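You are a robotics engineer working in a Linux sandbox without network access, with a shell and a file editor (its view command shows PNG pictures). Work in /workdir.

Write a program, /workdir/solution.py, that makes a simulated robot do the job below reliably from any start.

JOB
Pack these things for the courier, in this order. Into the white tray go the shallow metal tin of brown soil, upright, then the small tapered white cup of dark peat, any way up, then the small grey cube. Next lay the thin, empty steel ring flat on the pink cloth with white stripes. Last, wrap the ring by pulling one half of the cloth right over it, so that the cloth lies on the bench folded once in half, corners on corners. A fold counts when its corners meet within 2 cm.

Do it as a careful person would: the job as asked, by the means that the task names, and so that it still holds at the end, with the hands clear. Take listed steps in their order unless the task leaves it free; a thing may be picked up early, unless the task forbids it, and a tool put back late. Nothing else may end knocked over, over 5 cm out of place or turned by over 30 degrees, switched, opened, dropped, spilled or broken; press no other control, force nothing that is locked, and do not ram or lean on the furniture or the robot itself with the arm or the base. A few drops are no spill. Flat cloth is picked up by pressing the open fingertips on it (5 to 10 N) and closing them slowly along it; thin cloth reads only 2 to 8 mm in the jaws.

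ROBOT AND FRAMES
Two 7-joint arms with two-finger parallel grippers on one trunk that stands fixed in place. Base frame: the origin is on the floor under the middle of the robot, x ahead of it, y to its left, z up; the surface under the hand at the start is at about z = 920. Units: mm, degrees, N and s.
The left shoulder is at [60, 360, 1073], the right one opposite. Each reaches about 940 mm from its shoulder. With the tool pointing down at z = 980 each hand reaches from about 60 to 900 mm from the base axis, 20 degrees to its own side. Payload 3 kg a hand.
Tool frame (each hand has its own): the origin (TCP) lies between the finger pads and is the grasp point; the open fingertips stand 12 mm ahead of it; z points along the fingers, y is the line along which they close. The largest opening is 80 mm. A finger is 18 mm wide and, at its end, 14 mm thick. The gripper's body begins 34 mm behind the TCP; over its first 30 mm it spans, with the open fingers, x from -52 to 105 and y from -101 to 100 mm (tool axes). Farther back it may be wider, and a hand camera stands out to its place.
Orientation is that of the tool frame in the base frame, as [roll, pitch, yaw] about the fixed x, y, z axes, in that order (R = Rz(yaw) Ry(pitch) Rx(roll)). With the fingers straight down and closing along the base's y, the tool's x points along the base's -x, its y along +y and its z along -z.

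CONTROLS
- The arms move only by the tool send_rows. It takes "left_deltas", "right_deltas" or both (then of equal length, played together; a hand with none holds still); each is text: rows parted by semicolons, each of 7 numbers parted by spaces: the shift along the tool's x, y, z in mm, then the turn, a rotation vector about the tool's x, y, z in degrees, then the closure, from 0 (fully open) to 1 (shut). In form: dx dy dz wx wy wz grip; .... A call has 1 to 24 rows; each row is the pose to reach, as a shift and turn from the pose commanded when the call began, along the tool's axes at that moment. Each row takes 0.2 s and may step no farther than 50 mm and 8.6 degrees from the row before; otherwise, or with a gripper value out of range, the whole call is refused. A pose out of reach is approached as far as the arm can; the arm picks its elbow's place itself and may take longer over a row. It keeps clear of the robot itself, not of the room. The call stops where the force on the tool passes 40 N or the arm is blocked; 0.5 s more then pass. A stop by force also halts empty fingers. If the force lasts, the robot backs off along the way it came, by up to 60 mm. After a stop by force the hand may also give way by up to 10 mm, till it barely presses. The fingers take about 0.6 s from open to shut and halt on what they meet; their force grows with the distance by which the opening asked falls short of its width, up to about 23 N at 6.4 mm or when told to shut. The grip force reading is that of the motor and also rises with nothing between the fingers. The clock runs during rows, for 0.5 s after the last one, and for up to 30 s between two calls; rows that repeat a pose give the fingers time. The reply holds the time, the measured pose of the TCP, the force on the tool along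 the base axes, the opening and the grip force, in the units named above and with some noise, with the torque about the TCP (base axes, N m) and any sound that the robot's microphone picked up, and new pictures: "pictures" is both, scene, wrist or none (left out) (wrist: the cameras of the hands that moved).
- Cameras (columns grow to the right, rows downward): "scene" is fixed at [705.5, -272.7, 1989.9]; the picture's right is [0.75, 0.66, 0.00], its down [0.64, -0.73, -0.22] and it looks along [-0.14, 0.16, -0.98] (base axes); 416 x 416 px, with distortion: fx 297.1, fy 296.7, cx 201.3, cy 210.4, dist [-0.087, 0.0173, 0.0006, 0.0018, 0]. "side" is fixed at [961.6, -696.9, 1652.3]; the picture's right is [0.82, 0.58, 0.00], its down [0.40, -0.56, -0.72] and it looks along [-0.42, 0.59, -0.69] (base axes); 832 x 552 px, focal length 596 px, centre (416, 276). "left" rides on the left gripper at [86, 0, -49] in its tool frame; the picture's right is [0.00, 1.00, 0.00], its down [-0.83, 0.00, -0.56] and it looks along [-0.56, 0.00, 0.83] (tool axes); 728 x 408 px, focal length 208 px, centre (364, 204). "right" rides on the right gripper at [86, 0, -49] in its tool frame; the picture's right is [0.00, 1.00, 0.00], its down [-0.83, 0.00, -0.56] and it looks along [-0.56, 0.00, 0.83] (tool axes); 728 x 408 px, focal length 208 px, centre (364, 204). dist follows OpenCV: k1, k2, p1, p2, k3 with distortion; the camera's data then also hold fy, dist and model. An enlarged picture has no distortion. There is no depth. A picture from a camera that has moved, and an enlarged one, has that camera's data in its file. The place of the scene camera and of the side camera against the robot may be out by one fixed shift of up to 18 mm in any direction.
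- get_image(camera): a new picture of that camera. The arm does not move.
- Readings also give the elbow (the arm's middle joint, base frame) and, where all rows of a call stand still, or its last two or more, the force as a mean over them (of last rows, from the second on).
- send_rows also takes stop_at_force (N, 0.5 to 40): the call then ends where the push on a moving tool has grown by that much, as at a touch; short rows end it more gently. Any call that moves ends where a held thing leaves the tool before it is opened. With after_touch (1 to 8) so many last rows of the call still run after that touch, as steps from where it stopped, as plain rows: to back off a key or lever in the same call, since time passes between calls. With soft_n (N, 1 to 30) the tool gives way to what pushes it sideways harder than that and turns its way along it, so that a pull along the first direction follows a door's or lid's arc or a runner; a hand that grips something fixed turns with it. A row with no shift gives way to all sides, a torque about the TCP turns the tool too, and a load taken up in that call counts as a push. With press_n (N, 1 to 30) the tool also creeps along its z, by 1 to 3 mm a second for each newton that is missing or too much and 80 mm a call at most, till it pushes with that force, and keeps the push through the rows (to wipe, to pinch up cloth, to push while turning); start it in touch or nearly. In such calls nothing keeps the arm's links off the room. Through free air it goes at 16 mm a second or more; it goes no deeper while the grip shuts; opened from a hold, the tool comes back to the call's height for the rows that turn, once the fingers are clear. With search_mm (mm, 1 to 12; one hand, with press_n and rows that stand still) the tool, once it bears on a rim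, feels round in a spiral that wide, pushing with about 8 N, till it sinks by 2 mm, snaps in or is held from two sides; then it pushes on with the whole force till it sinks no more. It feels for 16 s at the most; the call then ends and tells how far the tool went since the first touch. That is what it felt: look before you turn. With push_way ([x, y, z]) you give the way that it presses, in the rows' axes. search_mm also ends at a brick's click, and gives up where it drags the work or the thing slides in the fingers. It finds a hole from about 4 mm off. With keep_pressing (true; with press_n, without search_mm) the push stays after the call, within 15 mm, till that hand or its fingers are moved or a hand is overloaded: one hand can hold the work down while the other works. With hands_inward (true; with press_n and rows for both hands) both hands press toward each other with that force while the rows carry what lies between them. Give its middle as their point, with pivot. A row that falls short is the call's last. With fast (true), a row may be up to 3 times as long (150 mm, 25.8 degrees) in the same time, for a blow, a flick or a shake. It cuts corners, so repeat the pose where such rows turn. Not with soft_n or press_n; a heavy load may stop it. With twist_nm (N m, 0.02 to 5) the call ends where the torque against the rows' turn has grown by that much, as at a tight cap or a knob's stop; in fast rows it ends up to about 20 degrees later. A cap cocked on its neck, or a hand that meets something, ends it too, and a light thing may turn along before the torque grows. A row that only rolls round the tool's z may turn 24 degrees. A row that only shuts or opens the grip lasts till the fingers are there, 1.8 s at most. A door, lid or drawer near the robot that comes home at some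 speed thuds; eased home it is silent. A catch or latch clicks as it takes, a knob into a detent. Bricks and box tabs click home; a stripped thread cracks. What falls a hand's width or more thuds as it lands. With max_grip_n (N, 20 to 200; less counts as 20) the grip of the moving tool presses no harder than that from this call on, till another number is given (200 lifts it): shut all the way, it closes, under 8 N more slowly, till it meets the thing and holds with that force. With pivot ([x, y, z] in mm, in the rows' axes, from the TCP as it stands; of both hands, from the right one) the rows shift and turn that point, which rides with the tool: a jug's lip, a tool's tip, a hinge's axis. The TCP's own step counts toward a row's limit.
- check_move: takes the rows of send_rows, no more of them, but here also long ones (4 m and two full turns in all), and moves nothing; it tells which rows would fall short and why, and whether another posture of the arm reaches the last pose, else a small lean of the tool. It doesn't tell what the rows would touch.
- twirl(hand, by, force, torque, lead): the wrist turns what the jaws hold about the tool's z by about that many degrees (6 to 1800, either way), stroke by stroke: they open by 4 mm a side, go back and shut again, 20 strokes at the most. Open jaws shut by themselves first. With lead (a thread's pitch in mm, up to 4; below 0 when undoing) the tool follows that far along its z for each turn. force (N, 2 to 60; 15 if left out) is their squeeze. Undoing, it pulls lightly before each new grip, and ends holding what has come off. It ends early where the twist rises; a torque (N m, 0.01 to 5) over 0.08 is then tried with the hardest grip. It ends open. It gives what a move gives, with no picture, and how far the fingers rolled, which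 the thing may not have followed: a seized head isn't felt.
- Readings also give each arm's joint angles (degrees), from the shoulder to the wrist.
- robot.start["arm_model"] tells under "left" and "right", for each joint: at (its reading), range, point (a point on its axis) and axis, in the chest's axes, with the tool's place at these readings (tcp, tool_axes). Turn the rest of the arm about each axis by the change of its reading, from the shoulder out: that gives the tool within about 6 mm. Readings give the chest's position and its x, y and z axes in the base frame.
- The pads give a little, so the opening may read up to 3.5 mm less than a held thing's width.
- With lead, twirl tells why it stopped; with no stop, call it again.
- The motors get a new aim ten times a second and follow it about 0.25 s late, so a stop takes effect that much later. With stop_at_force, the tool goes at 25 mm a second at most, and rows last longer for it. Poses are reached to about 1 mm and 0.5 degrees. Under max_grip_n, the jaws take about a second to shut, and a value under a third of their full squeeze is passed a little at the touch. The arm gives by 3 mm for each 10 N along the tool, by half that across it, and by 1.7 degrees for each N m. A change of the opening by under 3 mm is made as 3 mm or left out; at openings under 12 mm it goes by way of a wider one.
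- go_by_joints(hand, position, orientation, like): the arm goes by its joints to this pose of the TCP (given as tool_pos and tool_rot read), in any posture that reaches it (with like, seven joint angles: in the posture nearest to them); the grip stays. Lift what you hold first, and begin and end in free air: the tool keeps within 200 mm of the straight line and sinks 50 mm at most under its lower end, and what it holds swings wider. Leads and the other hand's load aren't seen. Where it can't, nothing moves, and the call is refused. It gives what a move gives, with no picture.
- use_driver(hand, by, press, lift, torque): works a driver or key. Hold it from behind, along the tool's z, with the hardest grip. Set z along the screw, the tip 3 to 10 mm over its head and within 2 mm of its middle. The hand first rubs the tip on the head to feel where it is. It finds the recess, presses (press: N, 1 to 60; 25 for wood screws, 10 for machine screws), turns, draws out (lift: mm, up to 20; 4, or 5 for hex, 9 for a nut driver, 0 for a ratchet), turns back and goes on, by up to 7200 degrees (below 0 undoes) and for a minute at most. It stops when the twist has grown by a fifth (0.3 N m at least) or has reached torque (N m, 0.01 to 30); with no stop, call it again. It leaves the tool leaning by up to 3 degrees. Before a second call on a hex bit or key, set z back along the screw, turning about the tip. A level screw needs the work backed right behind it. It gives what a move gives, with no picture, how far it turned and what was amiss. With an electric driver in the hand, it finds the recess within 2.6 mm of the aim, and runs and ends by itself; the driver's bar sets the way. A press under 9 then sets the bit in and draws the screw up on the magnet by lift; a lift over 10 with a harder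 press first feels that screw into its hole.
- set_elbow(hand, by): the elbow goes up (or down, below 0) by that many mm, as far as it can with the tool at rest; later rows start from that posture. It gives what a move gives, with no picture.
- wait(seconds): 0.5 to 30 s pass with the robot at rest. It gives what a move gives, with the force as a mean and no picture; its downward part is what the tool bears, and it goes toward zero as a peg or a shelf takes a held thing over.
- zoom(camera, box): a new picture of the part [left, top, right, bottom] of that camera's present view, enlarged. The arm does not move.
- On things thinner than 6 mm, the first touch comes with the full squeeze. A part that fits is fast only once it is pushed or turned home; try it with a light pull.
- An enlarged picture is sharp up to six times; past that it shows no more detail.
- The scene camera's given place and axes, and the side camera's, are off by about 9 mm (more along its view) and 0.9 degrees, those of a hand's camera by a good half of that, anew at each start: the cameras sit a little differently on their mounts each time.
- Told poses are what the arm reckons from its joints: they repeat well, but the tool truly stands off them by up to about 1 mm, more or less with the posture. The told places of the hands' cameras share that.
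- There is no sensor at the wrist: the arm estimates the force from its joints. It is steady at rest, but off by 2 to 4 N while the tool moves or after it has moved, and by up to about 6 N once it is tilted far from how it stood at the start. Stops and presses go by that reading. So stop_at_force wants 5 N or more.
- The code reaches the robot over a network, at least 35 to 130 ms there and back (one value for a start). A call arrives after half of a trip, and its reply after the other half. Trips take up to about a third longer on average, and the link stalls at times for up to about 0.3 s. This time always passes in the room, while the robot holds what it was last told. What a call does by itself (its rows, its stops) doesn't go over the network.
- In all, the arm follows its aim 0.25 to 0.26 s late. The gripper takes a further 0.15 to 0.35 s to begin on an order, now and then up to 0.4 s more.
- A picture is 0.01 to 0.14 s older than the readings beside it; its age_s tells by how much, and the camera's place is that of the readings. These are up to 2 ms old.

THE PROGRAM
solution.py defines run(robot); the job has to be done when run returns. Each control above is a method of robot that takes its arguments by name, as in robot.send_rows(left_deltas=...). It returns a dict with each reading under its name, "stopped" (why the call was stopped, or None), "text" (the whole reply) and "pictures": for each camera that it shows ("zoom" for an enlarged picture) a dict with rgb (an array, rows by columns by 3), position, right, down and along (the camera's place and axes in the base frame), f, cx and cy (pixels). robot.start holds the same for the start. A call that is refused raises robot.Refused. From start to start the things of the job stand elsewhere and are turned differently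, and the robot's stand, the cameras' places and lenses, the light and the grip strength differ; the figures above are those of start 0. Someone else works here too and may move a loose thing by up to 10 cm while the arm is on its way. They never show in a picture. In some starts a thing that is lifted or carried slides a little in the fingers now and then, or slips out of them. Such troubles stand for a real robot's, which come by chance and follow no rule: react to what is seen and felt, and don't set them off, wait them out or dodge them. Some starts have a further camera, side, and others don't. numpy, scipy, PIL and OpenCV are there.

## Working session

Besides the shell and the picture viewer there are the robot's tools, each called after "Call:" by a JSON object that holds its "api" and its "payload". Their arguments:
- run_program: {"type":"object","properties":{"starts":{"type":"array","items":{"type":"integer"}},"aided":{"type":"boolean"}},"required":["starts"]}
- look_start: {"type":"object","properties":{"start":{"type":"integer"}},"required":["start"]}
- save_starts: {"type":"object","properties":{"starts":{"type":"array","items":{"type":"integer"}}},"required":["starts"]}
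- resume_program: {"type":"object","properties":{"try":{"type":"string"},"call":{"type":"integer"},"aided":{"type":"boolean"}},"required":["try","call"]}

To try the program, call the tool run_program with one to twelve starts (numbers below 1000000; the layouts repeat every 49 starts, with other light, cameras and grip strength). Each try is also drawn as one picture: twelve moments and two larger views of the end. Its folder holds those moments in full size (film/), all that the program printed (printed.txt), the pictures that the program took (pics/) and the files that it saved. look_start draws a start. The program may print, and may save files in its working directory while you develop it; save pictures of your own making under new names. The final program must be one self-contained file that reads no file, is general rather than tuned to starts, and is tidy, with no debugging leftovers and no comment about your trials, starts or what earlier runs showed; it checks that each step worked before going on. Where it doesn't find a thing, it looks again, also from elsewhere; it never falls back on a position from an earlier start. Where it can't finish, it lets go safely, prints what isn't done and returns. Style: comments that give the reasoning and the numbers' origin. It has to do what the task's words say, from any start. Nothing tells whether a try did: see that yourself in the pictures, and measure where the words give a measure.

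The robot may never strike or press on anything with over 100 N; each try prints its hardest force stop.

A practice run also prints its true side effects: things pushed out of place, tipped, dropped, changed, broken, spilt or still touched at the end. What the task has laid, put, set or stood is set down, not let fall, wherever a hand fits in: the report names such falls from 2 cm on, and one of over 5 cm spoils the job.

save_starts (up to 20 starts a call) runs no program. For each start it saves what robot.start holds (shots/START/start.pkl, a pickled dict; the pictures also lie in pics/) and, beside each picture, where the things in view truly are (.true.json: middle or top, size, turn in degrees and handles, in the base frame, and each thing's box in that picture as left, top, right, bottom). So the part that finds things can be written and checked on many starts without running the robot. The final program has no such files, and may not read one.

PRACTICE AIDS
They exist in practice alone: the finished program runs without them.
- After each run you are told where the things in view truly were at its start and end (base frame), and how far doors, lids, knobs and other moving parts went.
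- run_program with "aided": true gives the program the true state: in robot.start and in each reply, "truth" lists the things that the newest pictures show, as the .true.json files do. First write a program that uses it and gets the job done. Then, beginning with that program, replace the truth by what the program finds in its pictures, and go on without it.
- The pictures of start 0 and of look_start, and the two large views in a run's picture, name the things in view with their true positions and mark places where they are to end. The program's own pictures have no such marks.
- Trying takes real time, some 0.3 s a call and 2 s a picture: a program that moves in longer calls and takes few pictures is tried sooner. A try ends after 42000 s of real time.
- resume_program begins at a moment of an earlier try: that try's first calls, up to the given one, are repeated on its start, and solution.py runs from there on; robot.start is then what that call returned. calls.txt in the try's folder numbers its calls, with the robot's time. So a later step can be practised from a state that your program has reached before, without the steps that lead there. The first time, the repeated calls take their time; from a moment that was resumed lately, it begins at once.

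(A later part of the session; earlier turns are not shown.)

```bash
cd /workdir; sed -n 1,330p dev/b_see.py
```

```text
# ---------------------------------------------------------------- pictures

class Camera:
    """What is learnt about one camera: its colour cast, and how it truly sits on its mount."""

    def __init__(self, rgb, shift, turn):
        # Most of the room is black, grey or white, so near-neutral pixels show the cast.
        pixels = rgb.reshape(-1, 3)[::7].astype(float)
        high, low = pixels.max(1), pixels.min(1)
        neutral = pixels[(high > 20) & (high < 250) & (high - low < 0.25 * high)]
        self.cast = np.median(neutral / neutral.mean(1, keepdims=True), 0)
        self.mount = np.zeros(6)  # shift and turn against the told pose, in the camera's axes
        self.doubt = np.repeat([shift, turn], 3)  # how large these are likely to be


class View:
    """One picture, with the pixels marked that the robot's own parts don't hide."""

    def __init__(self, camera, picture, parts):
        self.camera = camera
        rgb = picture["rgb"]
        # A clipped pixel has lost its cast already.
        balanced = np.where(rgb.min(2, keepdims=True) > 250, 255, rgb / camera.cast)
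        self.rgb = balanced.clip(0, 255).astype(np.uint8)
        # The told centre counts from the picture's corner, OpenCV from the first pixel's middle.
        self.lens = np.array([[picture["f"], 0, picture["cx"] - 0.5],
                              [0, picture["f"], picture["cy"] - 0.5], [0, 0, 1]])
        self.told = (np.array(picture["position"], float),
                     np.array([picture["right"], picture["down"], picture["along"]], float).T)
        self.parts = parts
        self.mask()

    def frame(self, mount=None):
        """The camera's true place and axes."""
        mount = self.camera.mount if mount is None else mount
        place, told = self.told
        return place + told @ mount[:3], told @ Rotation.from_rotvec(mount[3:], degrees=True).as_matrix()

    def mask(self):
        place, frame = self.frame()
        hidden = np.zeros(self.rgb.shape[:2], np.uint8)
        for part in self.parts:
            q = (part - place) @ frame @ self.lens.T
            q = q[q[:, 2] > 10]
            if len(q) > 2 and norm(part.mean(0) - place) > 40:  # not the camera's own case
                cv2.fillConvexPoly(hidden, cv2.convexHull((q[:, :2] / q[:, 2:]).astype(np.int32)), 1)
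        hidden[[0, -1]] = hidden[:, [0, -1]] = 1
        self.open = 1 - cv2.dilate(hidden, np.ones((7, 7), np.uint8))

    def sharpness(self, points):
        """Pixels to the millimetre, roughly, on a level face at these points."""
        way = self.frame()[0] - points
        return self.lens[0, 0] * np.sqrt(np.maximum(way[..., 2], 0) / norm(way) ** 3)

    def weight(self, points):
        """How much the view counts there; beyond 1.5 pixels to the mm there is no more to gain."""
        return np.minimum(self.sharpness(points), 1.5) ** 2

    def plan(self, sheet):
        """The picture redrawn on the sheet, and which of the sheet's cells it shows."""
        place, frame = self.frame()
        warp = self.lens @ frame.T @ np.c_[sheet.cell * np.eye(3)[:, :2], sheet.origin - place]
        size, back = (sheet.count, sheet.count), cv2.WARP_INVERSE_MAP
        rgb = self.rgb
        crowding = self.sharpness(np.r_[sheet.middle, sheet.z]) * sheet.cell
        if crowding > 1.5:  # several pixels to a cell: thin rims would break up
            rgb = cv2.GaussianBlur(rgb, (0, 0), 0.4 * crowding)
        image = cv2.warpPerspective(rgb, warp, size, flags=back | cv2.INTER_CUBIC,
                                    borderMode=cv2.BORDER_REPLICATE)
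        shown = cv2.warpPerspective(self.open, warp, size, flags=back | cv2.INTER_NEAREST) > 0
        cells = np.arange(sheet.count)
        return image, shown & (warp[2, 0] * cells + warp[2, 1] * cells[:, None] + warp[2, 2] > 0)


class Sheet:
    """A level square of cells at height z; columns run along x, rows along y."""

    def __init__(self, middle, half, z, cell):
        self.middle, self.z, self.cell = np.array(middle[:2], float), z, cell
        self.count = 2 * int(half / cell) + 1
        self.origin = np.r_[self.middle - self.count // 2 * cell, z]

    def place(self, cells):
        """Places of cells that are given as (column, row)."""
        return self.origin[:2] + np.asarray(cells) * self.cell

    def cells(self, places):
        """The rows and the columns of the cells that are nearest to these places."""
        cells = ((places[..., :2] - self.origin[:2]) / self.cell).round().astype(int).clip(0, self.count - 1)
        return cells[..., 1], cells[..., 0]

    def points(self):
        """All the cells' places, with their height."""
        places = self.place(np.indices((self.count, self.count)).T)
        return np.dstack([places, np.full(places.shape[:2], self.z)])

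    def places(self, mask):
        return self.place(np.argwhere(mask)[:, ::-1])

    def disc(self, width):
        cells = 2 * int(width / self.cell / 2) + 1
        return cv2.getStructuringElement(cv2.MORPH_ELLIPSE, (cells, cells))

    def grown(self, mask, by):
        return cv2.dilate(mask.astype(np.uint8), self.disc(2 * by)) > 0

    def shrunk(self, mask, by):
        return ~self.grown(~mask, by)


def largest(mask):
    count, labels, stats, _ = cv2.connectedComponentsWithStats(mask.astype(np.uint8))
    return labels == 1 + stats[1:, cv2.CC_STAT_AREA].argmax() if count > 1 else mask


class Colours:
    """Colour classes of a balanced picture. They go by ratios, as the exposure varies widely.

    red and blue are the excesses over green, as shares of the red channel. The cloth's pink
    has 0.2 to 0.4 and about 0.1, the soil 0.14 to 0.24 and about -0.1, the peat under 0.12.
    """

    def __init__(self, image):
        r, g, b = image.astype(np.float32).transpose(2, 0, 1)
        red, blue = (r - g) / (r + 5), (b - g) / (r + 5)
        self.grey = (r + g + b) / 3
        self.pink = (red > 0.1) & (blue > 0.03) & (blue < 1.3 * red) & (r > 80)
        self.brown = (red > 0.115) & (red < 0.33) & (blue < -0.03) & (r > 35)
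        self.blue = (b > 1.2 * r) & (b > 1.1 * g) & (b > 50)
        self.neutral = (abs(red) < 0.1) & (abs(blue + 0.01) < 0.1)
        self.warm = (r > 1.5 * b) & (red > 0.18) & (r > 90)  # wood and red rubber

    def inside(self, kind):
        """Where the picture has the colour of what lies within this kind's top outline."""
        if kind is TIN or kind is LEANING_TIN:
            return self.brown
        if kind is CUP:
            return (self.grey < 135) & ~self.blue & ~self.warm
        if kind.upset:  # the tin's metal mirrors the room
            return ~self.pink & ~self.blue & ~self.brown & (self.grey > 60)
        if kind is RING:  # empty: it shows the bench or the cloth
            return ~self.brown & ~self.blue
        return self.neutral & (self.grey > (70 if kind is CUBE else 120))


def blur(image, sigma):
    return cv2.GaussianBlur(image, (0, 0), sigma)


def slopes(image):
    return cv2.Sobel(image, -1, 1, 0, scale=1 / 8), cv2.Sobel(image, -1, 0, 1, scale=1 / 8)


# ---------------------------------------------------------------- calibration

def cloth_edges(view, middle):
    """Edges on and round the cloth: their rays, their normals, and which are its outline."""
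    sheet = Sheet(middle, 260, CLOTH_TOP, 1.0)
    image, shown = view.plan(sheet)
    pink = sheet.shrunk(Colours(image).pink & shown, 4)
    green = blur(image[..., 1].astype(np.float32), 1.6)  # tells pink from both white and black
    gx, gy = slopes(green)
    # Edges of at least 2.5 to 5 grey levels a millimetre; the weave has less.
    edges = cv2.Canny((64 * gx).astype(np.int16), (64 * gy).astype(np.int16), 160, 320, L2gradient=True)
    edges = (edges > 0) & sheet.grown(pink, 15) & sheet.shrunk(shown, 4)
    if edges.sum() < 300 or not pink.any():
        return None
    normals = np.c_[gx[edges], gy[edges]]
    outer = cv2.erode(green, sheet.disc(11))[edges] < 0.6 * np.median(green[pink])
    place, frame = view.frame()
    points = np.c_[sheet.places(edges), np.full(len(normals), sheet.z)]
    return (points - place) @ frame, normals / norm(normals)[:, None], outer


def calibrate(views, middle):
    """Set the cameras' mounts so that the cloth's edges fall together in all views.

    Returns whether they do: over half of them then have a partner within 3 mm.
    """
    cameras = list({id(view.camera): view.camera for view in views}.values())
    seen = [(view, *edges) for view in views if (edges := cloth_edges(view, middle))]
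    if len(seen) < 4:
        return False
    # One more unknown for each view: how far bright parts bloom into dark ones.
    doubt = np.concatenate([camera.doubt for camera in cameras] + [np.ones(len(seen))])
    x = np.zeros(len(doubt))

    def landing(view, rays, mount):
        place, frame = view.frame(mount)
        way = rays @ frame.T
        return place[:2] + way[:, :2] * (CLOTH_TOP - place[2]) / way[:, 2:]

    for gate in (70, 50, 35, 25, 16, 10, 6, 4, 3, 3):
        sets = []
        for k, (view, rays, normals, outer) in enumerate(seen):
            if gate > 20:  # the stripes repeat every 60 mm: leave them out till the fit is near
                rays, normals = rays[outer], normals[outer]
            first, bloom = 6 * cameras.index(view.camera), 6 * len(cameras) + k
            mount = x[first:first + 6]
            points = landing(view, rays, mount)
            rates = np.zeros((len(points), 2, len(x)))
            for i, step in enumerate(np.eye(6) * 0.01):
                rates[..., first + i] = (landing(view, rays, mount + step) - points) / 0.01
            rates[..., bloom] = normals
            points += x[bloom] * normals
            sets.append((points, normals, rates, cKDTree(np.c_[points, 2 * gate * normals])))
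        matrix, pull, shares = np.diag(doubt ** -2.0), -x / doubt ** 2, []
        for (pa, na, ra, ta), (pb, nb, rb, tb) in itertools.permutations(sets, 2):
            far, b = tb.query(ta.data[::6], distance_upper_bound=gate)
            a, b = 6 * np.flatnonzero(np.isfinite(far)), b[np.isfinite(far)]
            normals = (na[a] + nb[b]) / 2
            misses = ((pa[a] - pb[b]) * normals).sum(1)
            rates = np.einsum("ij,ijk->ik", normals, ra[a] - rb[b])
            weights = 1 / (gate ** 2 + 9 * misses ** 2)
            matrix += rates.T @ (rates * weights[:, None])
            pull -= rates.T @ (misses * weights)
            shares.append(6 * len(a) / max(1, min(len(pa), len(pb))))
        x += np.linalg.solve(matrix, pull)
    log("calibrated", np.mean(shares), x)
    if np.mean(shares) < 0.5:
        return False
    for i, camera in enumerate(cameras):
        camera.mount = x[6 * i:6 * i + 6]
    for view in views:
        view.mask()
    return True


# ---------------------------------------------------------------- finding things

def edge_field(grey, cell):
    """Edge directions as (cos, sin) of the doubled angle, of length near 1 on any clear edge.

    Doubling makes both flanks of a thin rim count alike, on a dark bench as in a glare.
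    """
    gx, gy = slopes(blur(np.log(grey + 25), 0.7))
    size = np.hypot(gx, gy) + 1e-6
    width = max(0.7, 1.3 / cell)
    field = blur(np.dstack([(gx * gx - gy * gy) / size, 2 * gx * gy / size]), width)
    peak = cv2.dilate(blur(size, width), np.ones((2 * int(2 * width) + 1,) * 2, np.uint8))
    return field / (peak + 0.012 * cell)[..., None]  # 1.2 % a millimetre is grain, not an edge


def match(kind, views, middle, reach, cell, yaws, foot):
    """How well the kind's top fits at each place within reach: sheet, scores and best yaws."""
    margin = int(np.hypot(*kind.half) / cell) + 3
    sheet = Sheet(middle, reach + margin * cell, foot + kind.height, cell)
    weights = [view.weight(np.r_[sheet.middle, sheet.z]) for view in views]
    if reach > 200:  # no view is the best all over the bench
        weights = np.ones(len(views))
    sums = np.zeros((sheet.count, sheet.count, 4), np.float32)
    for view, weight in zip(views, weights):
        image, shown = view.plan(sheet)
        if shown.any():
            colours = Colours(image)
            shown &= ~sheet.shrunk(colours.blue, 3 + cell)  # the rail hides what is behind it
            layers = [edge_field(colours.grey, cell), colours.inside(kind), shown]
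            sums += np.float32(weight) * shown[..., None] * np.dstack(layers)
    means = sums / (sums[..., 3:] + np.float32(0.05 * max(weights) + 1e-9))
    size = 2 * margin + 1
    cells = (np.indices((size, size)).T - margin) * cell
    scores = []
    for yaw in yaws:
        model = Thing(kind, np.zeros(2), yaw)
        points, normals = model.outline(kind.rim, cell / 2)
        line = np.zeros((2, size, size), np.float32)
        column, row = np.round(points / cell + margin).astype(int).T
        for layer, values in zip(line, heading(2 * normals).T):
            np.add.at(layer, (row, column), values / len(points))
        core = (model.beside(cells) < -8).astype(np.float32)
        *edges, coloured, shown = (cv2.matchTemplate(means[..., i].copy(), kernel, cv2.TM_CCORR)
                                   for i, kernel in enumerate([*line, core / core.sum(), core / core.sum()]))
        # Most of what shows of the inside has to be of the right colour; half of a tray may be filled.
        colour = coloured / np.maximum(shown, 0.4) / (0.5 if kind is TRAY else 0.7)
        scores.append(sum(edges) * np.minimum(colour, 1))
    origin = sheet.place([margin, margin])
    return origin, np.max(scores, 0), np.asarray(yaws)[np.argmax(scores, 0)]


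def match_lying(kind, views, sheet, tries):
    """How well a lying thing fits at each [x, y, yaw, slope]. Its outline differs from view to view."""
    (length, radius), taper = kind.half, kind.taper
    # The arcs of its two ends, its two sides and then its back: x is along its axis, z toward the camera.
    arc, x = heading(np.linspace(20, 160, 8)), np.linspace(-length, length, 6)[1:-1]
    points = np.vstack([np.c_[np.full(8, end), (radius + taper * end) * arc] for end in (-length, length)]
                       + [np.c_[x, side * (radius + taper * x), 0 * x] for side in (-1, 1)])
    tangents = np.vstack([np.c_[np.zeros(8), -arc[:, 1], arc[:, 0]]] * 2
                         + [np.tile([1, side * taper, 0], (4, 1)) for side in (-1, 1)])
    back = np.vstack([np.c_[np.full(4, end / 2), radius * arc[2:6]] for end in (-length, length)])
    if kind is LEANING_TIN:  # its soil shows from above, and tells more
        back = np.c_[np.full(8, length), radius / 2 * heading(np.arange(0, 360, 45))]
    middles = np.c_[tries[:, :2], np.full(len(tries), sheet.z)]
    level, up = heading(tries[:, 3]).T
    along = np.c_[level[:, None] * heading(tries[:, 2]), up]
    edges, coloured, weights = 0, 0, 0.1
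    for view in sorted(views, key=lambda view: -view.weight(middles).mean())[:5]:
        image, shown = view.plan(sheet)
        colours, eye, weight = Colours(image), view.frame()[0], view.weight(middles)
        aside = np.cross(eye - middles, along)
        aside /= norm(aside)[:, None]
        frames = np.stack([along, aside, np.cross(along, aside)], 1)
        rays = [middles[:, None] - eye + part @ frames for part in (points, points + tangents, back)]
        first, second, third = (eye[:2] + ray[..., :2] * (sheet.z - eye[2]) / ray[..., 2:] for ray in rays)
        field = (edge_field(colours.grey, sheet.cell) * shown[..., None])[sheet.cells(first)]
        edges += weight * (field * heading(2 * bearing(second - first) + 180)).sum(-1).mean(1)
        coloured += weight * (colours.inside(kind) & shown)[sheet.cells(third)].mean(1)
        weights += weight * shown[sheet.cells(first)].mean(1)
    # A plain edge has one flank where a bright rim has two; 1.15 puts their scores on one scale.
    return 1.15 * edges / weights * np.minimum(coloured / weights / 0.8, 1)


def soil_ahead(tin, view):
    """The lying tin, turned so that its x is the open end, by the colour of the end that faces the camera."""
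    yaw = tin.yaw + 180 * ((view.frame()[0][:2] - tin.xy) @ heading(tin.yaw) < 0)
    face = Sheet(tin.xy + (tin.kind.half[0] + 2) * heading(yaw), 4, tin.foot + tin.kind.half[1], 1.0)
    r, g, b = view.plan(face)[0].mean((0, 1))
    log("    face", r, g, b, min(r - g, g - b) / (r + 5))
    # In soil each channel is a tenth over the next; the metal base mirrors grey, pink or blue.
    return replace(tin, yaw=yaw + 180 * (min(r - g, g - b) < 0.04 * (r + 5)))


def spot_lying(kind, views, middle, reach, others):
    """The best match for a lying thing: all places and turns are tried, then the best more finely."""
    span = np.arange(-reach, reach + 1, 5)
    tries = grid(middle[0] + span, middle[1] + span, np.arange(0, kind.period, 15), kind.slopes)
    for other in others:
        tries = tries[other.gap(np.c_[tries[:, :2], np.full(len(tries), BENCH)]) > 8]
        if kind is LEANING_TIN and other.kind is TRAY:  # the rim then lies 15 to 28 mm behind its middle
```

```bash
cd /workdir; sed -n 331,540p dev/b_see.py; cat dev/x_fault.py; cat dev/faults.json; cat dev/t_lean.py dev/t_ly3.py dev/t_crop2.py dev/rep.py
```

```text
            tries = tries[abs(other.beside(tries[:, :2] - 21 * heading(tries[:, 2]))) < 8]
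    if not len(tries):
        return Thing(kind, middle)
    for cell, kept, step in ((3.0, 100, 2.0), (1.5, 20, 1.0), (1.0, 1, 0.0)):
        scores = match_lying(kind, views, Sheet(middle, reach + 70, BENCH + 2 + kind.half[1], cell), tries)
        best = tries[np.argsort(-scores)[:kept]]
        tries = (best[:, None] + step * grid((-1, 0, 1), (-1, 0, 1), (-3, 0, 3), (-2, 0, 2))).reshape(-1, 4)
    log("    slope", best[0, 3])
    return Thing(kind, best[0, :2], best[0, 2], score=scores.max())


def spot(kind, views, middle, reach, others, foot=BENCH):
    """The best match for a kind near a place and apart from the others: coarsely, then finely."""
    others = [other for other in others if other.kind != kind]
    if kind.lying:
        return spot_lying(kind, views, middle, reach, others)
    others = [other for other in others if TRAY not in (kind, other.kind)]
    cell = 3.0 if kind is TRAY else 2.0
    step = np.degrees(1.6 * cell / np.hypot(*kind.half))  # moves the corners by 1.6 cells
    origin, scores, yaws = match(kind, views, middle, reach, cell, np.arange(0, kind.period or 1, step), foot)
    places = origin + cell * np.indices(scores.shape).T
    for other in others:
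        scores[other.beside(places) < kind.half[1] - 10] = 0
    peaks = np.argwhere((scores == cv2.dilate(scores, np.ones((11, 11), np.uint8))) & (scores > 0.5 * scores.max()))
    best = Thing(kind, np.array(middle[:2], float))
    for row, column in sorted(peaks, key=lambda peak: -scores[tuple(peak)])[:4]:
        near = yaws[row, column] + step * np.linspace(-1, 1, 9) if kind.period else [0.0]
        corner, fine, fine_yaws = match(kind, views, places[row, column], 5, 0.7, near, foot)
        if fine.max() > best.score:
            top = np.argwhere(fine > 0.95 * fine.max()).mean(0)
            best = Thing(kind, corner + 0.7 * top[::-1], fine_yaws.flat[fine.argmax()], foot, float(fine.max()))
    return best


def agreed(views, sheet, test):
    """For each cell: in how many views it passes the test, and how many show it."""
    passed, seen = np.zeros((2, sheet.count, sheet.count), int)
    for view in views:
        image, shown = view.plan(sheet)
        passed += test(Colours(image)) & shown
        seen += shown
    return passed, seen


def cloth_patch(views, sheet):
    """The cells that the cloth covers, by the vote of the views, and the cells that they show."""
    votes = np.zeros((sheet.count, sheet.count))
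    seen = np.zeros(votes.shape, bool)
    for view in views:
        image, shown = view.plan(sheet)
        colours = Colours(image)
        pink = sheet.grown(sheet.shrunk(colours.pink & shown, 4), 4)
        if pink.any():
            # The stripes, one of them along an edge, are about 12 mm wide; white that is over
            # 20 mm wide is a glare or the tray.
            white = (colours.grey > 0.65 * np.median(colours.grey[pink])) & ~pink
            white &= ~sheet.grown(sheet.shrunk(white, 10), 12) & sheet.grown(pink, 15)
            votes += view.weight(sheet.points()) * shown * np.where(pink | white, 1, -1)
            seen |= shown
    patch = sheet.shrunk(sheet.grown(votes > 0, 3), 3)
    return largest(sheet.grown(sheet.shrunk(patch, 2), 2)), seen


def farthest(places, way):
    """The place that lies farthest along this way."""
    reach = places @ way / norm(way)
    return places[reach > reach.max() - 2].mean(0)


def pinkness(views, sheet):
    """For each cell: 1 where the views show pink, -1 where they show something else, 0 if unseen."""
    votes = total = 0
    for view in views:
        image, shown = view.plan(sheet)
        weight = view.weight(sheet.points()) * shown
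        votes, total = votes + weight * np.where(Colours(image).pink, 1, -1), total + weight
    return (votes / (total + 0.02)).astype(np.float32)


def pink_body(views, sheet):
    """The cells that the views show pink, without specks, and with the stripes between them."""
    pink = sheet.grown(sheet.shrunk(pinkness(views, sheet) > 0, 3), 3)
    return largest(sheet.shrunk(sheet.grown(pink, 12), 12))


def pink_corners(views, middle, half=340, cell=1.5):
    """The four corners of the cloth's pink, anticlockwise; None if no cloth is seen."""
    sheet = Sheet(middle, half, CLOTH_TOP, cell)
    places = sheet.places(pink_body(views, sheet))
    if len(places) * cell ** 2 < 130 * 130:  # more than a pink card
        return None
    yaw = cv2.minAreaRect(places.astype(np.float32))[2]
    return np.array([farthest(places, heading(yaw + 45 + 90 * i)) for i in range(4)])


def cloth_corner(views, near, outward):
    """The cloth's corner that points this way, within 40 mm of a place; None if it isn't seen."""
    sheet = Sheet(near, 80, CLOTH_TOP, 1.0)
    patch, seen = cloth_patch(views, sheet)
    if patch.any():
        corner = farthest(sheet.places(patch), outward)
        if norm(corner - near) < 40 and not (norm(sheet.places(~seen) - corner) < 6).any():
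            return corner
    return None


def pink_reach(views, place, way, width):
    """How far the pink reaches beyond a place, along a strip of this width; None if there is none."""
    sheet = Sheet(place, 70, CLOTH_TOP, 1.0)
    beyond, aside = ((sheet.places(pink_body(views, sheet)) - place) @ spin(bearing(way))).T
    beyond = beyond[abs(aside) < width / 2]
    return beyond[beyond > beyond.max() - 2].mean() if len(beyond) else None


class Cloth:
    """The cloth as it lay open: its corners, and its pink pattern, which no glare can add to."""
    SEARCH = 30  # half of the stripes' spacing

    def __init__(self, views, near):
        self.pink = pink_corners(views, near)
        if self.pink is None:
            raise Trouble("the cloth is not to be seen")
        self.sheet = sheet = Sheet(self.pink.mean(0), 330, CLOTH_TOP, 1.0)
        self.pattern = pinkness(views, sheet)
        # A white stripe may run along an edge. Its median width is taken, as a glare spoils parts of it.
        hem = sheet.places(cloth_patch(views, sheet)[0] & ~pink_body(views, sheet))
        self.corners = self.pink.copy()
        for ends in ([0, 1], [1, 2], [2, 3], [3, 0]):
            a, b = self.pink[ends]
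            outward, along = ((hem - a) @ spin(bearing(b - a) - 90)).T
            counts = np.histogram(along[abs(outward) < 25], 10, (0, norm(b - a)))[0]
            self.corners[ends] += np.median(counts) / (norm(b - a) / 10) * heading(bearing(b - a) - 90)
        self.middle = self.corners.mean(0)
        self.side = norm(self.corners - np.roll(self.corners, 1, 0)).mean()

    def bulge(self, views, place, outward):
        """The edges are wavy: how far the one that should pass through this place lies beyond it."""
        reach = pink_reach(views, place, outward, 18)  # the width of a finger
        hem = ((self.corners - self.pink) @ outward).max()
        return 0.0 if reach is None else np.clip(reach + hem, -12, 12)

    def shift(self, views, place, half=60):
        """How far the cloth round this place has moved since; None if that can't be told."""
        now = pinkness(views, Sheet(place, half, CLOTH_TOP, 1.0))
        size = len(now) + 2 * self.SEARCH
        then = cv2.getRectSubPix(self.pattern, (size, size), tuple(map(float, place - self.sheet.origin[:2])))
        scores = cv2.matchTemplate(then, now, cv2.TM_CCORR) / (abs(now).sum() + 1)
        best = self.SEARCH - np.argwhere(scores > scores.max() - 0.01)[:, ::-1]
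        log("  cloth shift", place, scores.max(), best.mean(0), np.ptp(best, axis=0))
        # A score of 0.7 is 85 % of the cells alike. With an edge out of sight the peak is a long ridge.
        clear = scores.max() > 0.7 and np.ptp(best, axis=0).max() < 15 and abs(best).max() < self.SEARCH
        return best.mean(0) if clear else None


def find_clutter(views, known):
    """Bags, bungs and the like (up to 30 mm high), and wooden things (the stamp: 80 mm)."""
    def patch(height, test):
        sheet = Sheet(AREA_MIDDLE, AREA_HALF, BENCH + height, 4.0)
        passed, seen = agreed(views, sheet, test)
        apart = np.all([near(sheet.points() - [0, 0, height]) > 25 for near in known], 0)
        # A glare lies elsewhere in each view, so only real things pass in nearly all of them.
        return sheet, sheet.grown(sheet.shrunk((passed >= 0.8 * seen) & (seen > 2) & apart, 4), 10)

    return [Clutter(*patch(10, lambda colours: colours.warm | (colours.grey > 160) & ~colours.pink), 30),
            Clutter(*patch(50, lambda colours: colours.warm), 80)]


def find_rail(views):
    """Fit the rail so that the rays along the border of its blue just graze it."""
    sheet = Sheet(AREA_MIDDLE + [200, 0], AREA_HALF + 300, BENCH + 20, 6.0)
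    passed, seen = agreed(views, sheet, lambda colours: colours.blue | (colours.grey > 170))
    blue = agreed(views, sheet, lambda colours: colours.blue)[0]
    # The sockets on it are white. The fit starts from the blue patch that all views agree on.
    patch = largest(sheet.shrunk((passed == seen) & (blue >= 2), 6))
    if patch.sum() * sheet.cell ** 2 < 200 * 200:
        return None
    places = sheet.places(patch)
    starts, ways = [], []
    for view in views:
        mask = largest(cv2.morphologyEx(Colours(view.rgb).blue.astype(np.uint8), cv2.MORPH_OPEN, np.ones((3, 3))))
        if mask.sum() > 2000:
            pixels = cv2.findContours(mask.astype(np.uint8), cv2.RETR_EXTERNAL, cv2.CHAIN_APPROX_NONE)[0][0][::3, 0]
            pixels = pixels[view.open[pixels[:, 1], pixels[:, 0]] > 0]
            place, frame = view.frame()
            ways.append(np.c_[pixels, np.ones(len(pixels))] @ np.linalg.inv(view.lens).T @ frame.T)
            starts.append(np.tile(place, (len(pixels), 1)))
    starts, ways = np.vstack(starts)[:, None], np.vstack(ways)[:, None]
    heights = BENCH + np.linspace(0, Rail.HEIGHT, 14)[:, None]
    rays = starts + ways * (heights - starts[..., 2:]) / ways[..., 2:]
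    rays = rays[(ways[:, 0, 2] < 0) & (norm(rays[:, 0, :2]) < 1300)]

    def misses(x):
        return Rail(x[:2], x[2]).gap(rays).min(1).clip(-60, 60)

    def guess(yaw):
        along, across = ((places @ spin(yaw)).T)
        near_side = np.percentile(across, 1 if across.mean() > 0 else 99)
        return np.r_[spin(yaw) @ [np.percentile(along, 0.5), near_side + np.sign(across.mean()) * Rail.FOOT], yaw]

    x = min(map(guess, range(-90, 90, 4)), key=lambda x: np.minimum(abs(misses(x)), 25).sum())
    for scale in (10, 2):
        x = least_squares(misses, x, loss="cauchy", f_scale=scale, x_scale=[1, 1, 0.2]).x
    return Rail(x[:2], x[2])


"""Whole job with one injected fault (faults.json: start -> fault), to try the recovery paths."""
import os, json, numpy as np
def entry(robot,G):
    globals().update({k:v for k,v in G.items() if not k.startswith('__')})
    s=os.getcwd().split('start')[-1]; fault=json.load(open('/workdir/dev/faults.json')).get(s,['none']); log('FAULT',fault); state={'on':True}
    put,swing,press=Job.put,Job.swing,Job.press
    def bad_put(job,hand,kind,grip):
        rig=job.rig
        if state['on'] and kind.name==fault[1]:
            state['on']=False
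            tray=job.things[TRAY]; P,N=tray.outline(); P=P+tray.xy; q=abs((P-tray.xy)@spin(tray.yaw))
            ok=np.all([t.beside(P)>60 for k,t in job.things.items() if k not in(TRAY,kind)],0)&(job.fixed[2].gap(np.c_[P,np.full(len(P),925)])>70)&(q.min(1)<45)
            i=np.where(ok,norm(P-grip[:2]),1e9).argmin()
            pose=opened(np.r_[P[i]+fault[2]*heading(N[i])+grip[:2]-job.things[kind].xy,grip[2]+CARRY,grip[3:]],0)
            rig.move({hand:route(hand,rig.pose[hand],pose,job.obstacles(kind),0,rig.load[hand],job.ground)},STEADY)
            rig.jaws(hand,80); robot.wait(seconds=0.5); job.rise(hand,kind); rig.jaws(hand,0)
            raise Trouble('injected drop')
        put(job,hand,kind,grip)
    def bad_swing(job,fold,ends,first,last):
        if state['on'] and first<=fault[2]<=last:
            state['on']=False
            if fault[2]>first: swing(job,fold,ends,first,fault[2])
            job.rig.play({h:opened(job.rig.pose[h],20)[None] for h in fault[1]}); job.rig.play({h:opened(job.rig.pose[h],0)[None] for h in fault[1]})
            first=fault[2]
        swing(job,fold,ends,first,last)
    if fault[0]=='drop':
        Job.put=bad_put; pack=Job.pack; Job.lay_ring=Job.wrap_ring=Job.check_tray=lambda j:None
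        order=['tin','cup','cube']; Job.pack=lambda j,k: pack(j,k) if order.index(k.name)<=order.index(fault[1]) else None
    if fault[0]=='cloth':
        Job.swing=bad_swing; Job.pack=Job.check_tray=lambda *a:None
    run(robot)
{"57": ["drop", "tin", -10], "59": ["drop", "tin", -5], "63": ["drop", "tin", 5], "66": ["drop", "tin", 9], "67": ["drop", "tin", 14], "69": ["drop", "tin", -15], "74": ["drop", "tin", 19], "78": ["drop", "tin", 1], "2": ["drop", "cup", 12], "5": ["drop", "cup", 8], "80": ["drop", "cup", -6], "82": ["drop", "cup", 4], "54": ["drop", "tin", 3], "55": ["drop", "tin", 7], "56": ["drop", "tin", -3], "60": ["drop", "tin", 12], "68": ["drop", "tin", 17], "71": ["drop", "tin", -8]}from t_ly3 import *
import json,glob
def files(d,first):
    """views from a picture folder, without masks"""
    def pic(f):
        p=json.load(open(f[:-3]+'json')); p['rgb']=cv2.imread(f)[...,::-1].copy(); return p
    cams={n:Camera(pic(f'{d}/000_{m}.png')['rgb'],*a) for n,m,a in(('left','left',(4,.5)),('right','right',(4,.5)),('zoom','scene',(20,1)))}
    V={}
    for f in sorted(glob.glob(d+'/*.png')):
        n,c=f.split('/')[-1][:-4].split('_')
        if c in cams:
            p=pic(f); parts=[]
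            if c!='zoom':
                A=np.array([p['right'],p['down'],p['along']]).T@np.array([[0,1,0],[-.83,0,-.56],[-.56,0,.83]]); o=p['position']-A@[86,0,-49]
                parts=[q@A.T+o for q in fingers(80)+BODY]
            V[int(n),c]=View(cams[c],p,parts)
    S=[v for k,v in V.items() if k[0]<=10]; print('cal',calibrate(S,pink_corners(S,AREA_MIDDLE,AREA_HALF,3).mean(0)))
    return [v for k,v in V.items() if k[0]>=first]
def report(tag,V,T,O,p):
    for n in (2,4):
        out=[]
        for k in SHAPES[TIN]:
            t=time.process_time(); a=spot(k,V[:n],p,190,O); out.append('%.2f d%d y%d %.0fs'%(a.score,norm(a.xy-T['centre'][:2]),a.yaw,time.process_time()-t))
        print(tag,n,'z',T['centre'][2],'tilt',T.get('tilt'),' | '.join(out),flush=True)
if __name__=='__main__':
    V=files('/workdir/data/p658',30)
    O=[Thing(TRAY,np.array([539,69.]),75),Thing(CUP,np.array([370,46.])),Thing(CUBE,np.array([367,371.]),-29),Thing(RING,np.array([844,-150.]))]
    report(658,V,{'centre':[444,115,951]},O,np.array([500,90.]))
    for c in [c for c in CASES if c[2]=='tin']+[('029',s,'tin') for s in (59,63,66,67,69)]+[('034',574,'tin')]:
        V,T,O,p=case(*c); report(c[:2],V,T,O,np.array(T['centre'][:2])+[30,-20])
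from replay import *
import sys,time,functools
NAME={'tin':'wet soil tin','cup':'peat crucible'}
CASES=[('025',18,'tin'),('027',59,'tin'),('027',63,'tin'),('027',66,'tin'),('027',67,'tin'),('027',69,'tin'),('027',78,'tin'),('027',74,'tin'),('027',57,'tin'),('027',2,'cup'),('027',5,'cup'),('027',80,'cup'),('027',82,'cup')]
def case(run,s,name):
    C,V=views_of(f'/workdir/data/runs/{run}_{s}.pkl')
    # the first search: the first look from z=1150 on
    looks=[]
    for n,c in enumerate(C):
        if c[0]=='send_rows': z=max(c[2]['left_tool_pos'][2]*(abs(c[2]['left_tool_pos'][2]-1150)<6),c[2]['right_tool_pos'][2]*(abs(c[2]['right_tool_pos'][2]-1150)<6))
        if c[0]=='get_image' and n>12:
            if z: looks.append(n)
            elif looks: break
    T={}
    for n in range(looks[-1]+2):
        for t in C[n][2].get('truth',[]): T[t['name']]=t
    others=[Thing(k,np.array(T[n]['centre'][:2]),T[n]['yaw']) for k,n in((TIN,'wet soil tin'),(CUP,'peat crucible'),(CUBE,'test mortar cube'),(RING,'specimen ring'),(TRAY,'sample tray')) if k.name!=name]
    drop=[c[2] for c in C[:looks[0]] if c[0]=='send_rows'][-2]
    return [V[i] for n in looks for i in (n,n+1)],T[NAME[name]],others,np.array(drop['left_tool_pos'][:2])
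if __name__=='__main__':
    cols=[]
    for c in CASES:
        V,T,O,p=case(*c); print(c,len(V)//2,T['centre'],T['yaw'],T['tilt'],p)
        sh=Sheet(T['centre'],55,T['centre'][2],0.65); H=[v for v in V if v.told[0][2]<1500]; H=(H[:2]+sorted(H[2:],key=lambda v:-v.weight(np.array(T['centre'])))[:1]+H)[:3]
        cols.append(np.vstack([up(np.where(m[...,None],im,im//3)) for im,m in (v.plan(sh) for v in H)]))
    sheet(cols,7,'/workdir/view/a.png')
import pickle,numpy as np,cv2,sys
out=[]
for arg in sys.argv[1:]:
    name,a,b=arg.split(':'); C=pickle.load(open(f'/workdir/data/runs/{name}.pkl','rb')); T=None
    for n,c in enumerate(C):
        for t in c[2].get('truth',[]):
            if t['name']=='wet soil tin': T=t
        for k,p in c[2].get('pictures',{}).items():
            if k in('left','right') and int(a)<=n<=int(b):
                q=np.array([p['right'],p['down'],p['along']])@(np.array(T['centre'])-p['position']); u,v=p['f']*q[:2]/q[2]+[p['cx'],p['cy']]; r=p['f']*75/q[2]
                im=cv2.resize(cv2.getRectSubPix(p['rgb'],(int(2*r),int(2*r)),(float(u),float(v))),(260,260),interpolation=cv2.INTER_CUBIC)
                cv2.putText(im,'%s #%d t%s'%(name[4:],n,T['tilt']),(5,20),0,.6,(255,255,0),2); out.append(im)
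out=out[:15]; out+=[0*out[0]]*(-len(out)%5)
cv2.imwrite('/workdir/view/crop.png',np.vstack([np.hstack(out[i:i+5]) for i in range(0,len(out),5)])[...,::-1])
"""Short report on a batch: python rep.py 018"""
import sys,glob,pickle,shutil,numpy as np,os
np.set_printoptions(precision=0,suppress=True,linewidth=200)
for d in sorted(glob.glob('/workdir/runs/%s_*'%sys.argv[1])):
    s=int(d.split('start')[1]); L=open(d+'/log.txt').read().split('\n')
    print('==',s,'(layout %d)'%(s%49),'done',sum(l.startswith('Done') for l in L),'calls',max([0]+[int(l.split()[0][1:]) for l in L if l.startswith('    #')]),[l for l in L if l.startswith('wall')])
    for l in L:
        if l.startswith(('Trying','Not done','Traceback','insets','  over','widths','short','cloth found')) or 'Error' in l or ('stopped' in l and 'force on the tool changed' not in l and 'left the tool' not in l) or 'out of reach' in l:
            if l.startswith('short') and float(l.split()[1])<3: continue
            if l.startswith('widths') and min(eval(l[7:]))>1.4: continue
            print('   ',l.replace('np.float64','')[:170])
    print('    checks failed',sum('check' in l and 'fall short' in l for l in L))
    if os.path.exists(d+'/calls.pkl'):
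        shutil.copy(d+'/calls.pkl','/workdir/data/runs/%s_%d.pkl'%(sys.argv[1],s))
        C=pickle.load(open(d+'/calls.pkl','rb')); K=[t['own_corners'] for c in C for t in c[2].get('truth',[]) if 'own_corners' in t]
        if K:
            K=np.array(K[-1]); P=min([[(0,1),(2,3)],[(0,2),(1,3)],[(0,3),(1,2)]],key=lambda p:sum(np.linalg.norm(K[a]-K[b]) for a,b in p))
            print('    TRUE MISS',[(K[a]-K[b],round(np.linalg.norm(K[a]-K[b]),1)) for a,b in P].__repr__().replace('array','').replace('np.float64',''))
```

```bash
cd /workdir; ls runs | tail -15; cut -c1-230 runs/037_start74/log.txt | tail -42
```

```text
036_start658
036_start665
036_start671
037_start54
037_start55
037_start56
037_start57
037_start59
037_start60
037_start63
037_start67
037_start68
037_start71
037_start74
037_start78
    #49 check every row is in reach
    #50 t73.7 rows 8 r [ 506.5 -118.6 1149.8] F[ 1.  1. -0.] w79.9 g0 
  update ring [ 718.1 -197. ] 0.00 0.85 [-0.8 -0.3]
    slope 0.00
  search tin True 0 [ 506.6 -121.9] 42.00 0.48
    #53 check every row is in reach
    #54 t78.0 rows 8 r [ 506.9 -122.2 1025. ] F[-0.  0.  0.] w79.9 g0 
    slope 0.00
  update tin [ 505.6 -123.9] 42.00 0.70 [-1. -2.]
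  update ring [ 717.8 -196.7] 0.00 0.83 [-0.3  0.3]
    face 51.28 36.48 32.70 0.07
righting [np.float64(-10.919297466124311), np.float64(-7.919813324608659), np.float64(-12.81753888175357), np.float64(-8.84668512333997), np.float64(-11.389854533909721), np.float64(-8.390370392360886), np.float64(-5.5768909520718
righting Kind(name='tin', half=(14, 30), corner=0, height=60, rim=0, period=180, grip=35, slopes=(0,), taper=0, upset=True) left [ 505.6 -123.9  955.  -138.    40.    74. ] [ 506.8 -118.8  947.  -135.   -25.    80. ]
    #57 check every row is in reach
    #58 t83.2 rows 18 l [ 505.  -125.1 1025.1] F[-0. -1. -2.] w74.0 g0 r [ 329.9 -480.5 1219.1] F[-1.  1. -1.] w79.9 g0 
    #59 t87.0 rows 16 l [ 505.3 -123.1  955. ] F[-1.  0. -1.] w74.0 g0 
    #60 t88.6 rows 1 l [ 505.3 -123.   955.3] F[-1. -0. -1.] w58.1 g36 
width 58.10
    #61 t90.4 rows 6 l [ 506.4 -123.9  999.7] F[-0.  0. -4.] w58.1 g36 
      TRUTH wet soil tin [ 508. -122.  994.] yaw -48.0 tilt 90
    #62 t91.2 rows 1 l [ 506.4 -123.9  999.6] F[-0.  0. -4.] w58.1 g36 
    #63 check every row is in reach
    #64 t92.7 rows 14 l [ 582.7 -128.9  998.4] F[ 1. -0. -0.] w33.5 g0 stopped in row 5 (left hand): the held thing left the tool; the comman
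      TRUTH wet soil tin [ 523. -132.  950.] yaw -46.0 tilt 90
Traceback (most recent call last):
  File "sol", line 1833, in run
  File "sol", line 1825, in <lambda>
  File "/workdir/dev/x_fault.py", line 28, in <lambda>
    order=['tin','cup','cube']; Job.pack=lambda j,k: pack(j,k) if order.index(k.name)<=order.index(fault[1]) else None
                                                     ~~~~^^^^^
  File "sol", line 1647, in pack
  File "sol", line 1620, in bring
  File "sol", line 1506, in approach
  File "sol", line 1492, in stand_tin_up
  File "sol", line 1604, in unload
Trouble: the tin can't be set down

Not done: the tin into the tray; the cup into the tray; the cube into the tray; the ring onto the cloth; the fold over the ring; the last look at the tray. Reason: the tin can't be set down.
    #65 t95.9 rows 13 l [ 582.6 -128.5  938.1] F[ 0. -2.  1.] w0.0 g26 
    #66 t97.1 rows 1 l [ 582.6 -128.8  937.5] F[ 0. -2.  1.] w20.0 g0 
    #67 t98.9 rows 6 l [ 583.3 -128.9 1090.4] F[ 0. -1. -3.] w20.0 g0 
wall 628.31 cpu 18.91
```

```bash
cd /workdir; cat dev/wrap.py dev/replay.py dev/build.py; for s in 57 56 54 55 59; do echo == $s; grep -v '^    #' runs/037_start$s/log.txt | cut -c1-200 | sed -n '/injected/,$p' | grep -v -e slope -e '^  File' -e '^    [a-z^~]' | head -24; done
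```

```text
"""Dev wrapper: runs the concatenated parts, logs to log.txt and records the replies."""
import contextlib, pickle, time, traceback, numpy as np, gzip
def source():
    return ''.join(open('/workdir/dev/'+f).read() for f in('a_base.py','b_see.py','c_arm.py','d_plan.py','e_job.py'))
def fmt(x):
    if isinstance(x,(float,np.floating)): return '%.2f'%x
    return str(x)
def log(*a): print(*map(fmt,a),flush=True)
class Rec:
    def __init__(s,robot,replay=None):
        s.old=pickle.load(open(replay[0],'rb'))[:replay[1]+1] if replay else []
        s.robot=robot; s.start=s.old[0][2] if replay else robot.start; s.Refused=robot.Refused; s.calls=[('start',{},dict(s.start))]; s.truth={}; s.t(s.start)
    def t(s,r):
        for t in r.get('truth',[]):
            if 'centre' not in t: continue
            o=s.truth.get(t['name']); c=np.array(t.get('own_corners',t['centre'])).ravel()
            if o is None or abs(o-c).max()>2.5:
                if o is not None or t['name'] in('wet soil tin','peat crucible','test mortar cube','specimen ring','sample tray','dish cloth'):
                    log('      TRUTH',t['name'],c,*(['yaw %s tilt %s'%(t.get('yaw'),t.get('tilt'))] if 'yaw' in t else []))
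                s.truth[t['name']]=c
    def __getattr__(s,name):
        def call(**k):
            if len(s.calls)<len(s.old):
                assert s.old[len(s.calls)][0]==name,(len(s.calls),name,s.old[len(s.calls)][0]); r=s.old[len(s.calls)][2]
            else:
                if len(s.calls)==len(s.old): log('=== LIVE')
                r=getattr(s.robot,name)(**k)
            s.calls.append((name,k,dict(r))); n=len(s.calls)-1
            if name=='send_rows':
                extra=[l for l in r['text'].split('\n') if not l.startswith(('left_','right_','chest','clock')) and 'allow a turn' not in l]
                H=[h for h in('left','right') if h+'_deltas' in k]
                log('    #%d t%.1f'%(n,r['clock']),'rows',k[H[0]+'_deltas'].count(';')+1,*['%s %s F%s w%.1f g%.0f'%(h[0],np.array(r[h+'_tool_pos']),np.array(r[h+'_force']).round(0),r[h+'_grip_width'],r[h+'_grasp_force']) for h in H],(r['stopped'] or '')[:70],*[e for e in extra if e!=r['stopped']])
            elif name=='check_move': log('    #%d check'%n,r['text'])
            s.t(r)
            return r
        return call
def go(robot,entry='run',replay=None):
    np.set_printoptions(precision=1,suppress=True,linewidth=220)
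    with open('log.txt','w') as f, contextlib.redirect_stdout(f):
        src=open('/workdir/dev/frozen.txt').read(); G={'log':log,'__name__':'__main__','VARIANT':int(__import__('os').getcwd().split('start')[-1].split('/')[0])%2 if 'start' in __import__('os').getcwd() else 0}; log('VARIANT',G['VARIANT']); exec(compile(src,'sol','exec'),G); open('sol.txt','w').write(src)
        rec=Rec(robot,replay); t=time.time(); end='ok'
        try: (G[entry] if isinstance(entry,str) else lambda r:entry(r,G))(rec)
        except Exception as e: traceback.print_exc(file=f); end=repr(e)
        log('wall',time.time()-t,'cpu',time.process_time())
        pickle.dump(rec.calls,open('calls.pkl','wb'))
    print(end,*[l for l in open('log.txt') if l.startswith(('Trying','Not done','Done'))])
if __name__=='__main__': compile(source(),'x','exec'); open('/workdir/dev/frozen.txt','w').write(source()); print('frozen')
"""Offline: rebuild calibrated views for each picture of a recorded run."""
import pickle, numpy as np, cv2, wrap
from common import sheet
G={'log':lambda *a:None,'__name__':'__main__'}; exec(wrap.source(),G); globals().update({k:v for k,v in G.items() if k not in('wrap','__name__')}); wrapa=G['wrap']
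np.set_printoptions(precision=1,suppress=True,linewidth=200)
def views_of(path):
    C=pickle.load(open(path,'rb'))
    class R: start=C[0][2]
    rig=Rig(R); V={}
    first=[rig.view(h,C[0][2]['pictures'][h]) for h in HANDS]
    for n,(name,k,r) in enumerate(C):
        if 'left_tool_pos' in r: rig.note(r)
        if name=='get_image' and k['camera'] in HANDS: V[n]=rig.view(k['camera'],r['pictures'][k['camera']])
        if name=='zoom': V[n]=View(rig.cameras[k['camera']],r['pictures']['zoom'],rig.parts())
        if n==9:
            S=first+list(V.values()); calibrate(S,pink_corners(S,AREA_MIDDLE,AREA_HALF,3).mean(0))
    return C,V
def up(im): return np.ascontiguousarray(im.transpose(1,0,2)[::-1,::-1] if im.ndim==3 else im.T[::-1,::-1])
"""Concatenate the parts, drop the dev log lines, write /workdir/dev/final.py (copy it to solution.py by hand)."""
import re, ast, wrap
src=wrap.source(); lines=src.split('\n'); drop=set()
class V(ast.NodeVisitor):
    def generic_visit(s,n):
        for f in('body','orelse'):
            b=getattr(n,f,None)
            if isinstance(b,list):
                logs=[x for x in b if isinstance(x,ast.Expr) and isinstance(x.value,ast.Call) and getattr(x.value.func,'id','')=='log']
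                for x in logs: drop.update(range(x.lineno-1,x.end_lineno))
                if logs and len(logs)==len(b): drop.update(range(n.lineno-1,n.end_lineno))
        super().generic_visit(n)
V().visit(ast.parse(src))
out='\n'.join(l for i,l in enumerate(lines) if i not in drop)
out=re.sub(r'\n{4,}','\n\n\n',out); out=re.sub(r'(?<=[^\n])\n\n(?=(class|def) )','\n\n\n',out)
compile(out,'x','exec'); open('final.py','w').write(out); print(len(out.split('\n')),'lines, longest',max(map(len,out.split('\n'))))
== 57
Trying again: injected drop.
  update tray [602.1 268.1] 176.37 0.65 [-0.4 -0.8]
  update cube [398.7 320.7] 19.45 0.66 [0.4 0.4]
  update cup [441.5 125.7] 0.00 0.74 [ 0.3 -0.1]
  search tin True 0 [547.8 226.5] 171.00 0.50
  update tray [602.9 268.2] 175.29 0.65 [0.8 0.1]
  update cube [398.2 319.6] 19.45 0.69 [-0.5 -1.1]
  update cup [442.7 125.6] 0.00 0.73 [ 1.3 -0.1]
  search tin True 0 [548.8 225.5] 171.00 0.50
  update tray [602.4 268.9] 176.37 0.69 [-0.4  0.6]
  update tin [549.2 226.1] -9.00 0.63 [0. 1.]
  update cube [520.2 229.9] -5.19 0.31 [121.9 -89.7]
  update cup [440.9 125.7] 0.00 0.76 [-1.8  0.2]
righting [] []
Traceback (most recent call last):
Trouble: the tin has fallen where no hand can stand it up

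Not done: the tin into the tray; the cup into the tray; the cube into the tray; the ring onto the cloth; the fold over the ring; the last look at the tray. Reason: the tin has fallen where no hand can
wall 279.09 cpu 18.52
== 56
Trying again: injected drop.
  update tray [563.8 206.7] 97.08 0.55 [0.3 0.2]
  update cube [414.2 289.8] 1.30 0.69 [ 0.  -0.5]
  update cup [321.2  53.5] 0.00 0.75 [ 0.9 -0.9]
  search tin True 0 [450.8 234.7] -3.00 0.43
  update tray [563.6 206. ] 97.08 0.69 [-0.2 -0.7]
  update cube [415.1 289.4] 1.30 0.70 [ 1.  -0.3]
  update cup [320.6  52.4] 0.00 0.70 [-0.6 -1.1]
  search tin True 0 [530.8 158.7] 6.00 0.46
  update tray [563.9 206.4] 96.55 0.69 [0.3 0.4]
  update cube [415.4 290.4] 90.75 0.72 [0.2 0.9]
  search tin True 0 [530. 159.] 6.00 0.51
  update tray [564.  207.1] 96.55 0.61 [0.1 0.6]
  update tin [534.1 159.6] 9.00 0.67 [4. 0.]
  update cube [414.4 290.7] 1.30 0.48 [-0.9  0.4]
righting [] []
Traceback (most recent call last):
Trouble: the tin has fallen where no hand can stand it up

Not done: the tin into the tray; the cup into the tray; the cube into the tray; the ring onto the cloth; the fold over the ring; the last look at the tray. Reason: the tin has fallen where no hand can
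wall 308.81 cpu 21.90
== 54
Trying again: injected drop.
  update tray [602.8 222.8] 3.24 0.61 [-1.  -1.2]
  update cube [422.9 265.6] 79.08 0.74 [-1.  -0.6]
  update cup [359.1  43.5] 0.00 0.74 [ 2.2 -2.7]
  search tin True 0 [472.3 192.9] 72.00 0.65
  update tray [604.  223.9] 3.78 0.65 [1.2 1.1]
  update tin [473.3 191.9] 72.00 0.73 [ 1. -1.]
  update cube [423.8 266.4] 79.08 0.47 [0.9 0.8]
  update cup [440.1  10.5] 0.00 0.21 [ 81.  -33.1]
righting [] []
Traceback (most recent call last):
Trouble: the tin has fallen where no hand can stand it up

Not done: the tin into the tray; the cup into the tray; the cube into the tray; the ring onto the cloth; the fold over the ring; the last look at the tray. Reason: the tin has fallen where no hand can
wall 266.82 cpu 14.49
== 55
Trying again: injected drop.
  update tray [574.3 176.7] 90.07 0.67 [ 0.  -2.7]
  update cube [430.8 114.9] 24.63 0.67 [ 0.5 -0.9]
  update cup [319.3 138.3] 0.00 0.75 [-1.8  2.2]
  search tin True 0 [449.9 203.8] -3.00 0.69
  update tray [574.6 179.4] 90.07 0.67 [0.2 2.7]
  update tin [449.9 204.8] -3.00 0.72 [0. 1.]
  update cube [430.5 115.8] 24.63 0.52 [-0.3  0.9]
  update cup [317.2 138.6] 0.00 0.53 [-2.1  0.3]
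righting [] []
Traceback (most recent call last):
Trouble: the tin has fallen where no hand can stand it up

Not done: the tin into the tray; the cup into the tray; the cube into the tray; the ring onto the cloth; the fold over the ring; the last look at the tray. Reason: the tin has fallen where no hand can
wall 258.21 cpu 15.43
== 59
Trying again: injected drop.
  update tray [666.  156.8] 107.33 0.67 [0.1 0.2]
  update cube [434.5 129.3] 76.49 0.68 [0.5 0. ]
  update cup [431.1 245. ] 0.00 0.75 [-0.6  0.5]
  search tin True 0 [598.2 207.5] 291.00 0.70
  update tray [666.  157.5] 107.33 0.66 [0.  0.7]
  update tin [593.2 211.2] 294.00 0.58 [-5.  3.]
  update cube [434.4 129.7] 76.49 0.65 [-0.1  0.4]
  update cup [430.6 242.9] 0.00 0.51 [-0.5 -2.1]
righting [np.float64(15.869393343070925), np.float64(134.10777639549306)] ['left', array([593.2, 211.2, 959. , -66. ,  20. ,  74. ]), array([ 607.1, -118. ,  947. ,  -60. ,  -25. ,   80. ])]
      TRUTH wet soil tin [598. 205. 952.] yaw -172.0 tilt 32
width 61.80
      TRUTH wet soil tin [597. 205. 994.] yaw -171.0 tilt 33
      TRUTH sample tray [666. 168. 957.] yaw 112.0 tilt 11
      TRUTH wet soil tin [ 615. -129.  987.] yaw -162.0 tilt 10
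      TRUTH sample tray [621. -69. 937.] yaw 119.0 tilt 1
      TRUTH dish cloth [ 492.   37.  921.  444. -263.  921.  745. -305.  921.  727. -124.  926.]
      TRUTH wet soil tin [ 614. -130.  945.] yaw -162.0 tilt 10
      TRUTH wet soil tin [ 609. -135.  940.] yaw -163.0 tilt 1
      TRUTH sample tray [613. -76. 937.] yaw 118.0 tilt 1
      TRUTH dish cloth [ 488.   34.  921.  444. -265.  921.  745. -306.  920.  727. -126.  925.]
  update tray [754.8  46.2] 28.05 0.10 [  88.8 -111.3]
  search tin False 0.50 [ 610.2 -134.5] 0.00 0.78
approach tin right [ 610.2 -134.5  939.    20.     0.    76. ] [637.5 136.  943.   20.    0.   70. ]
```

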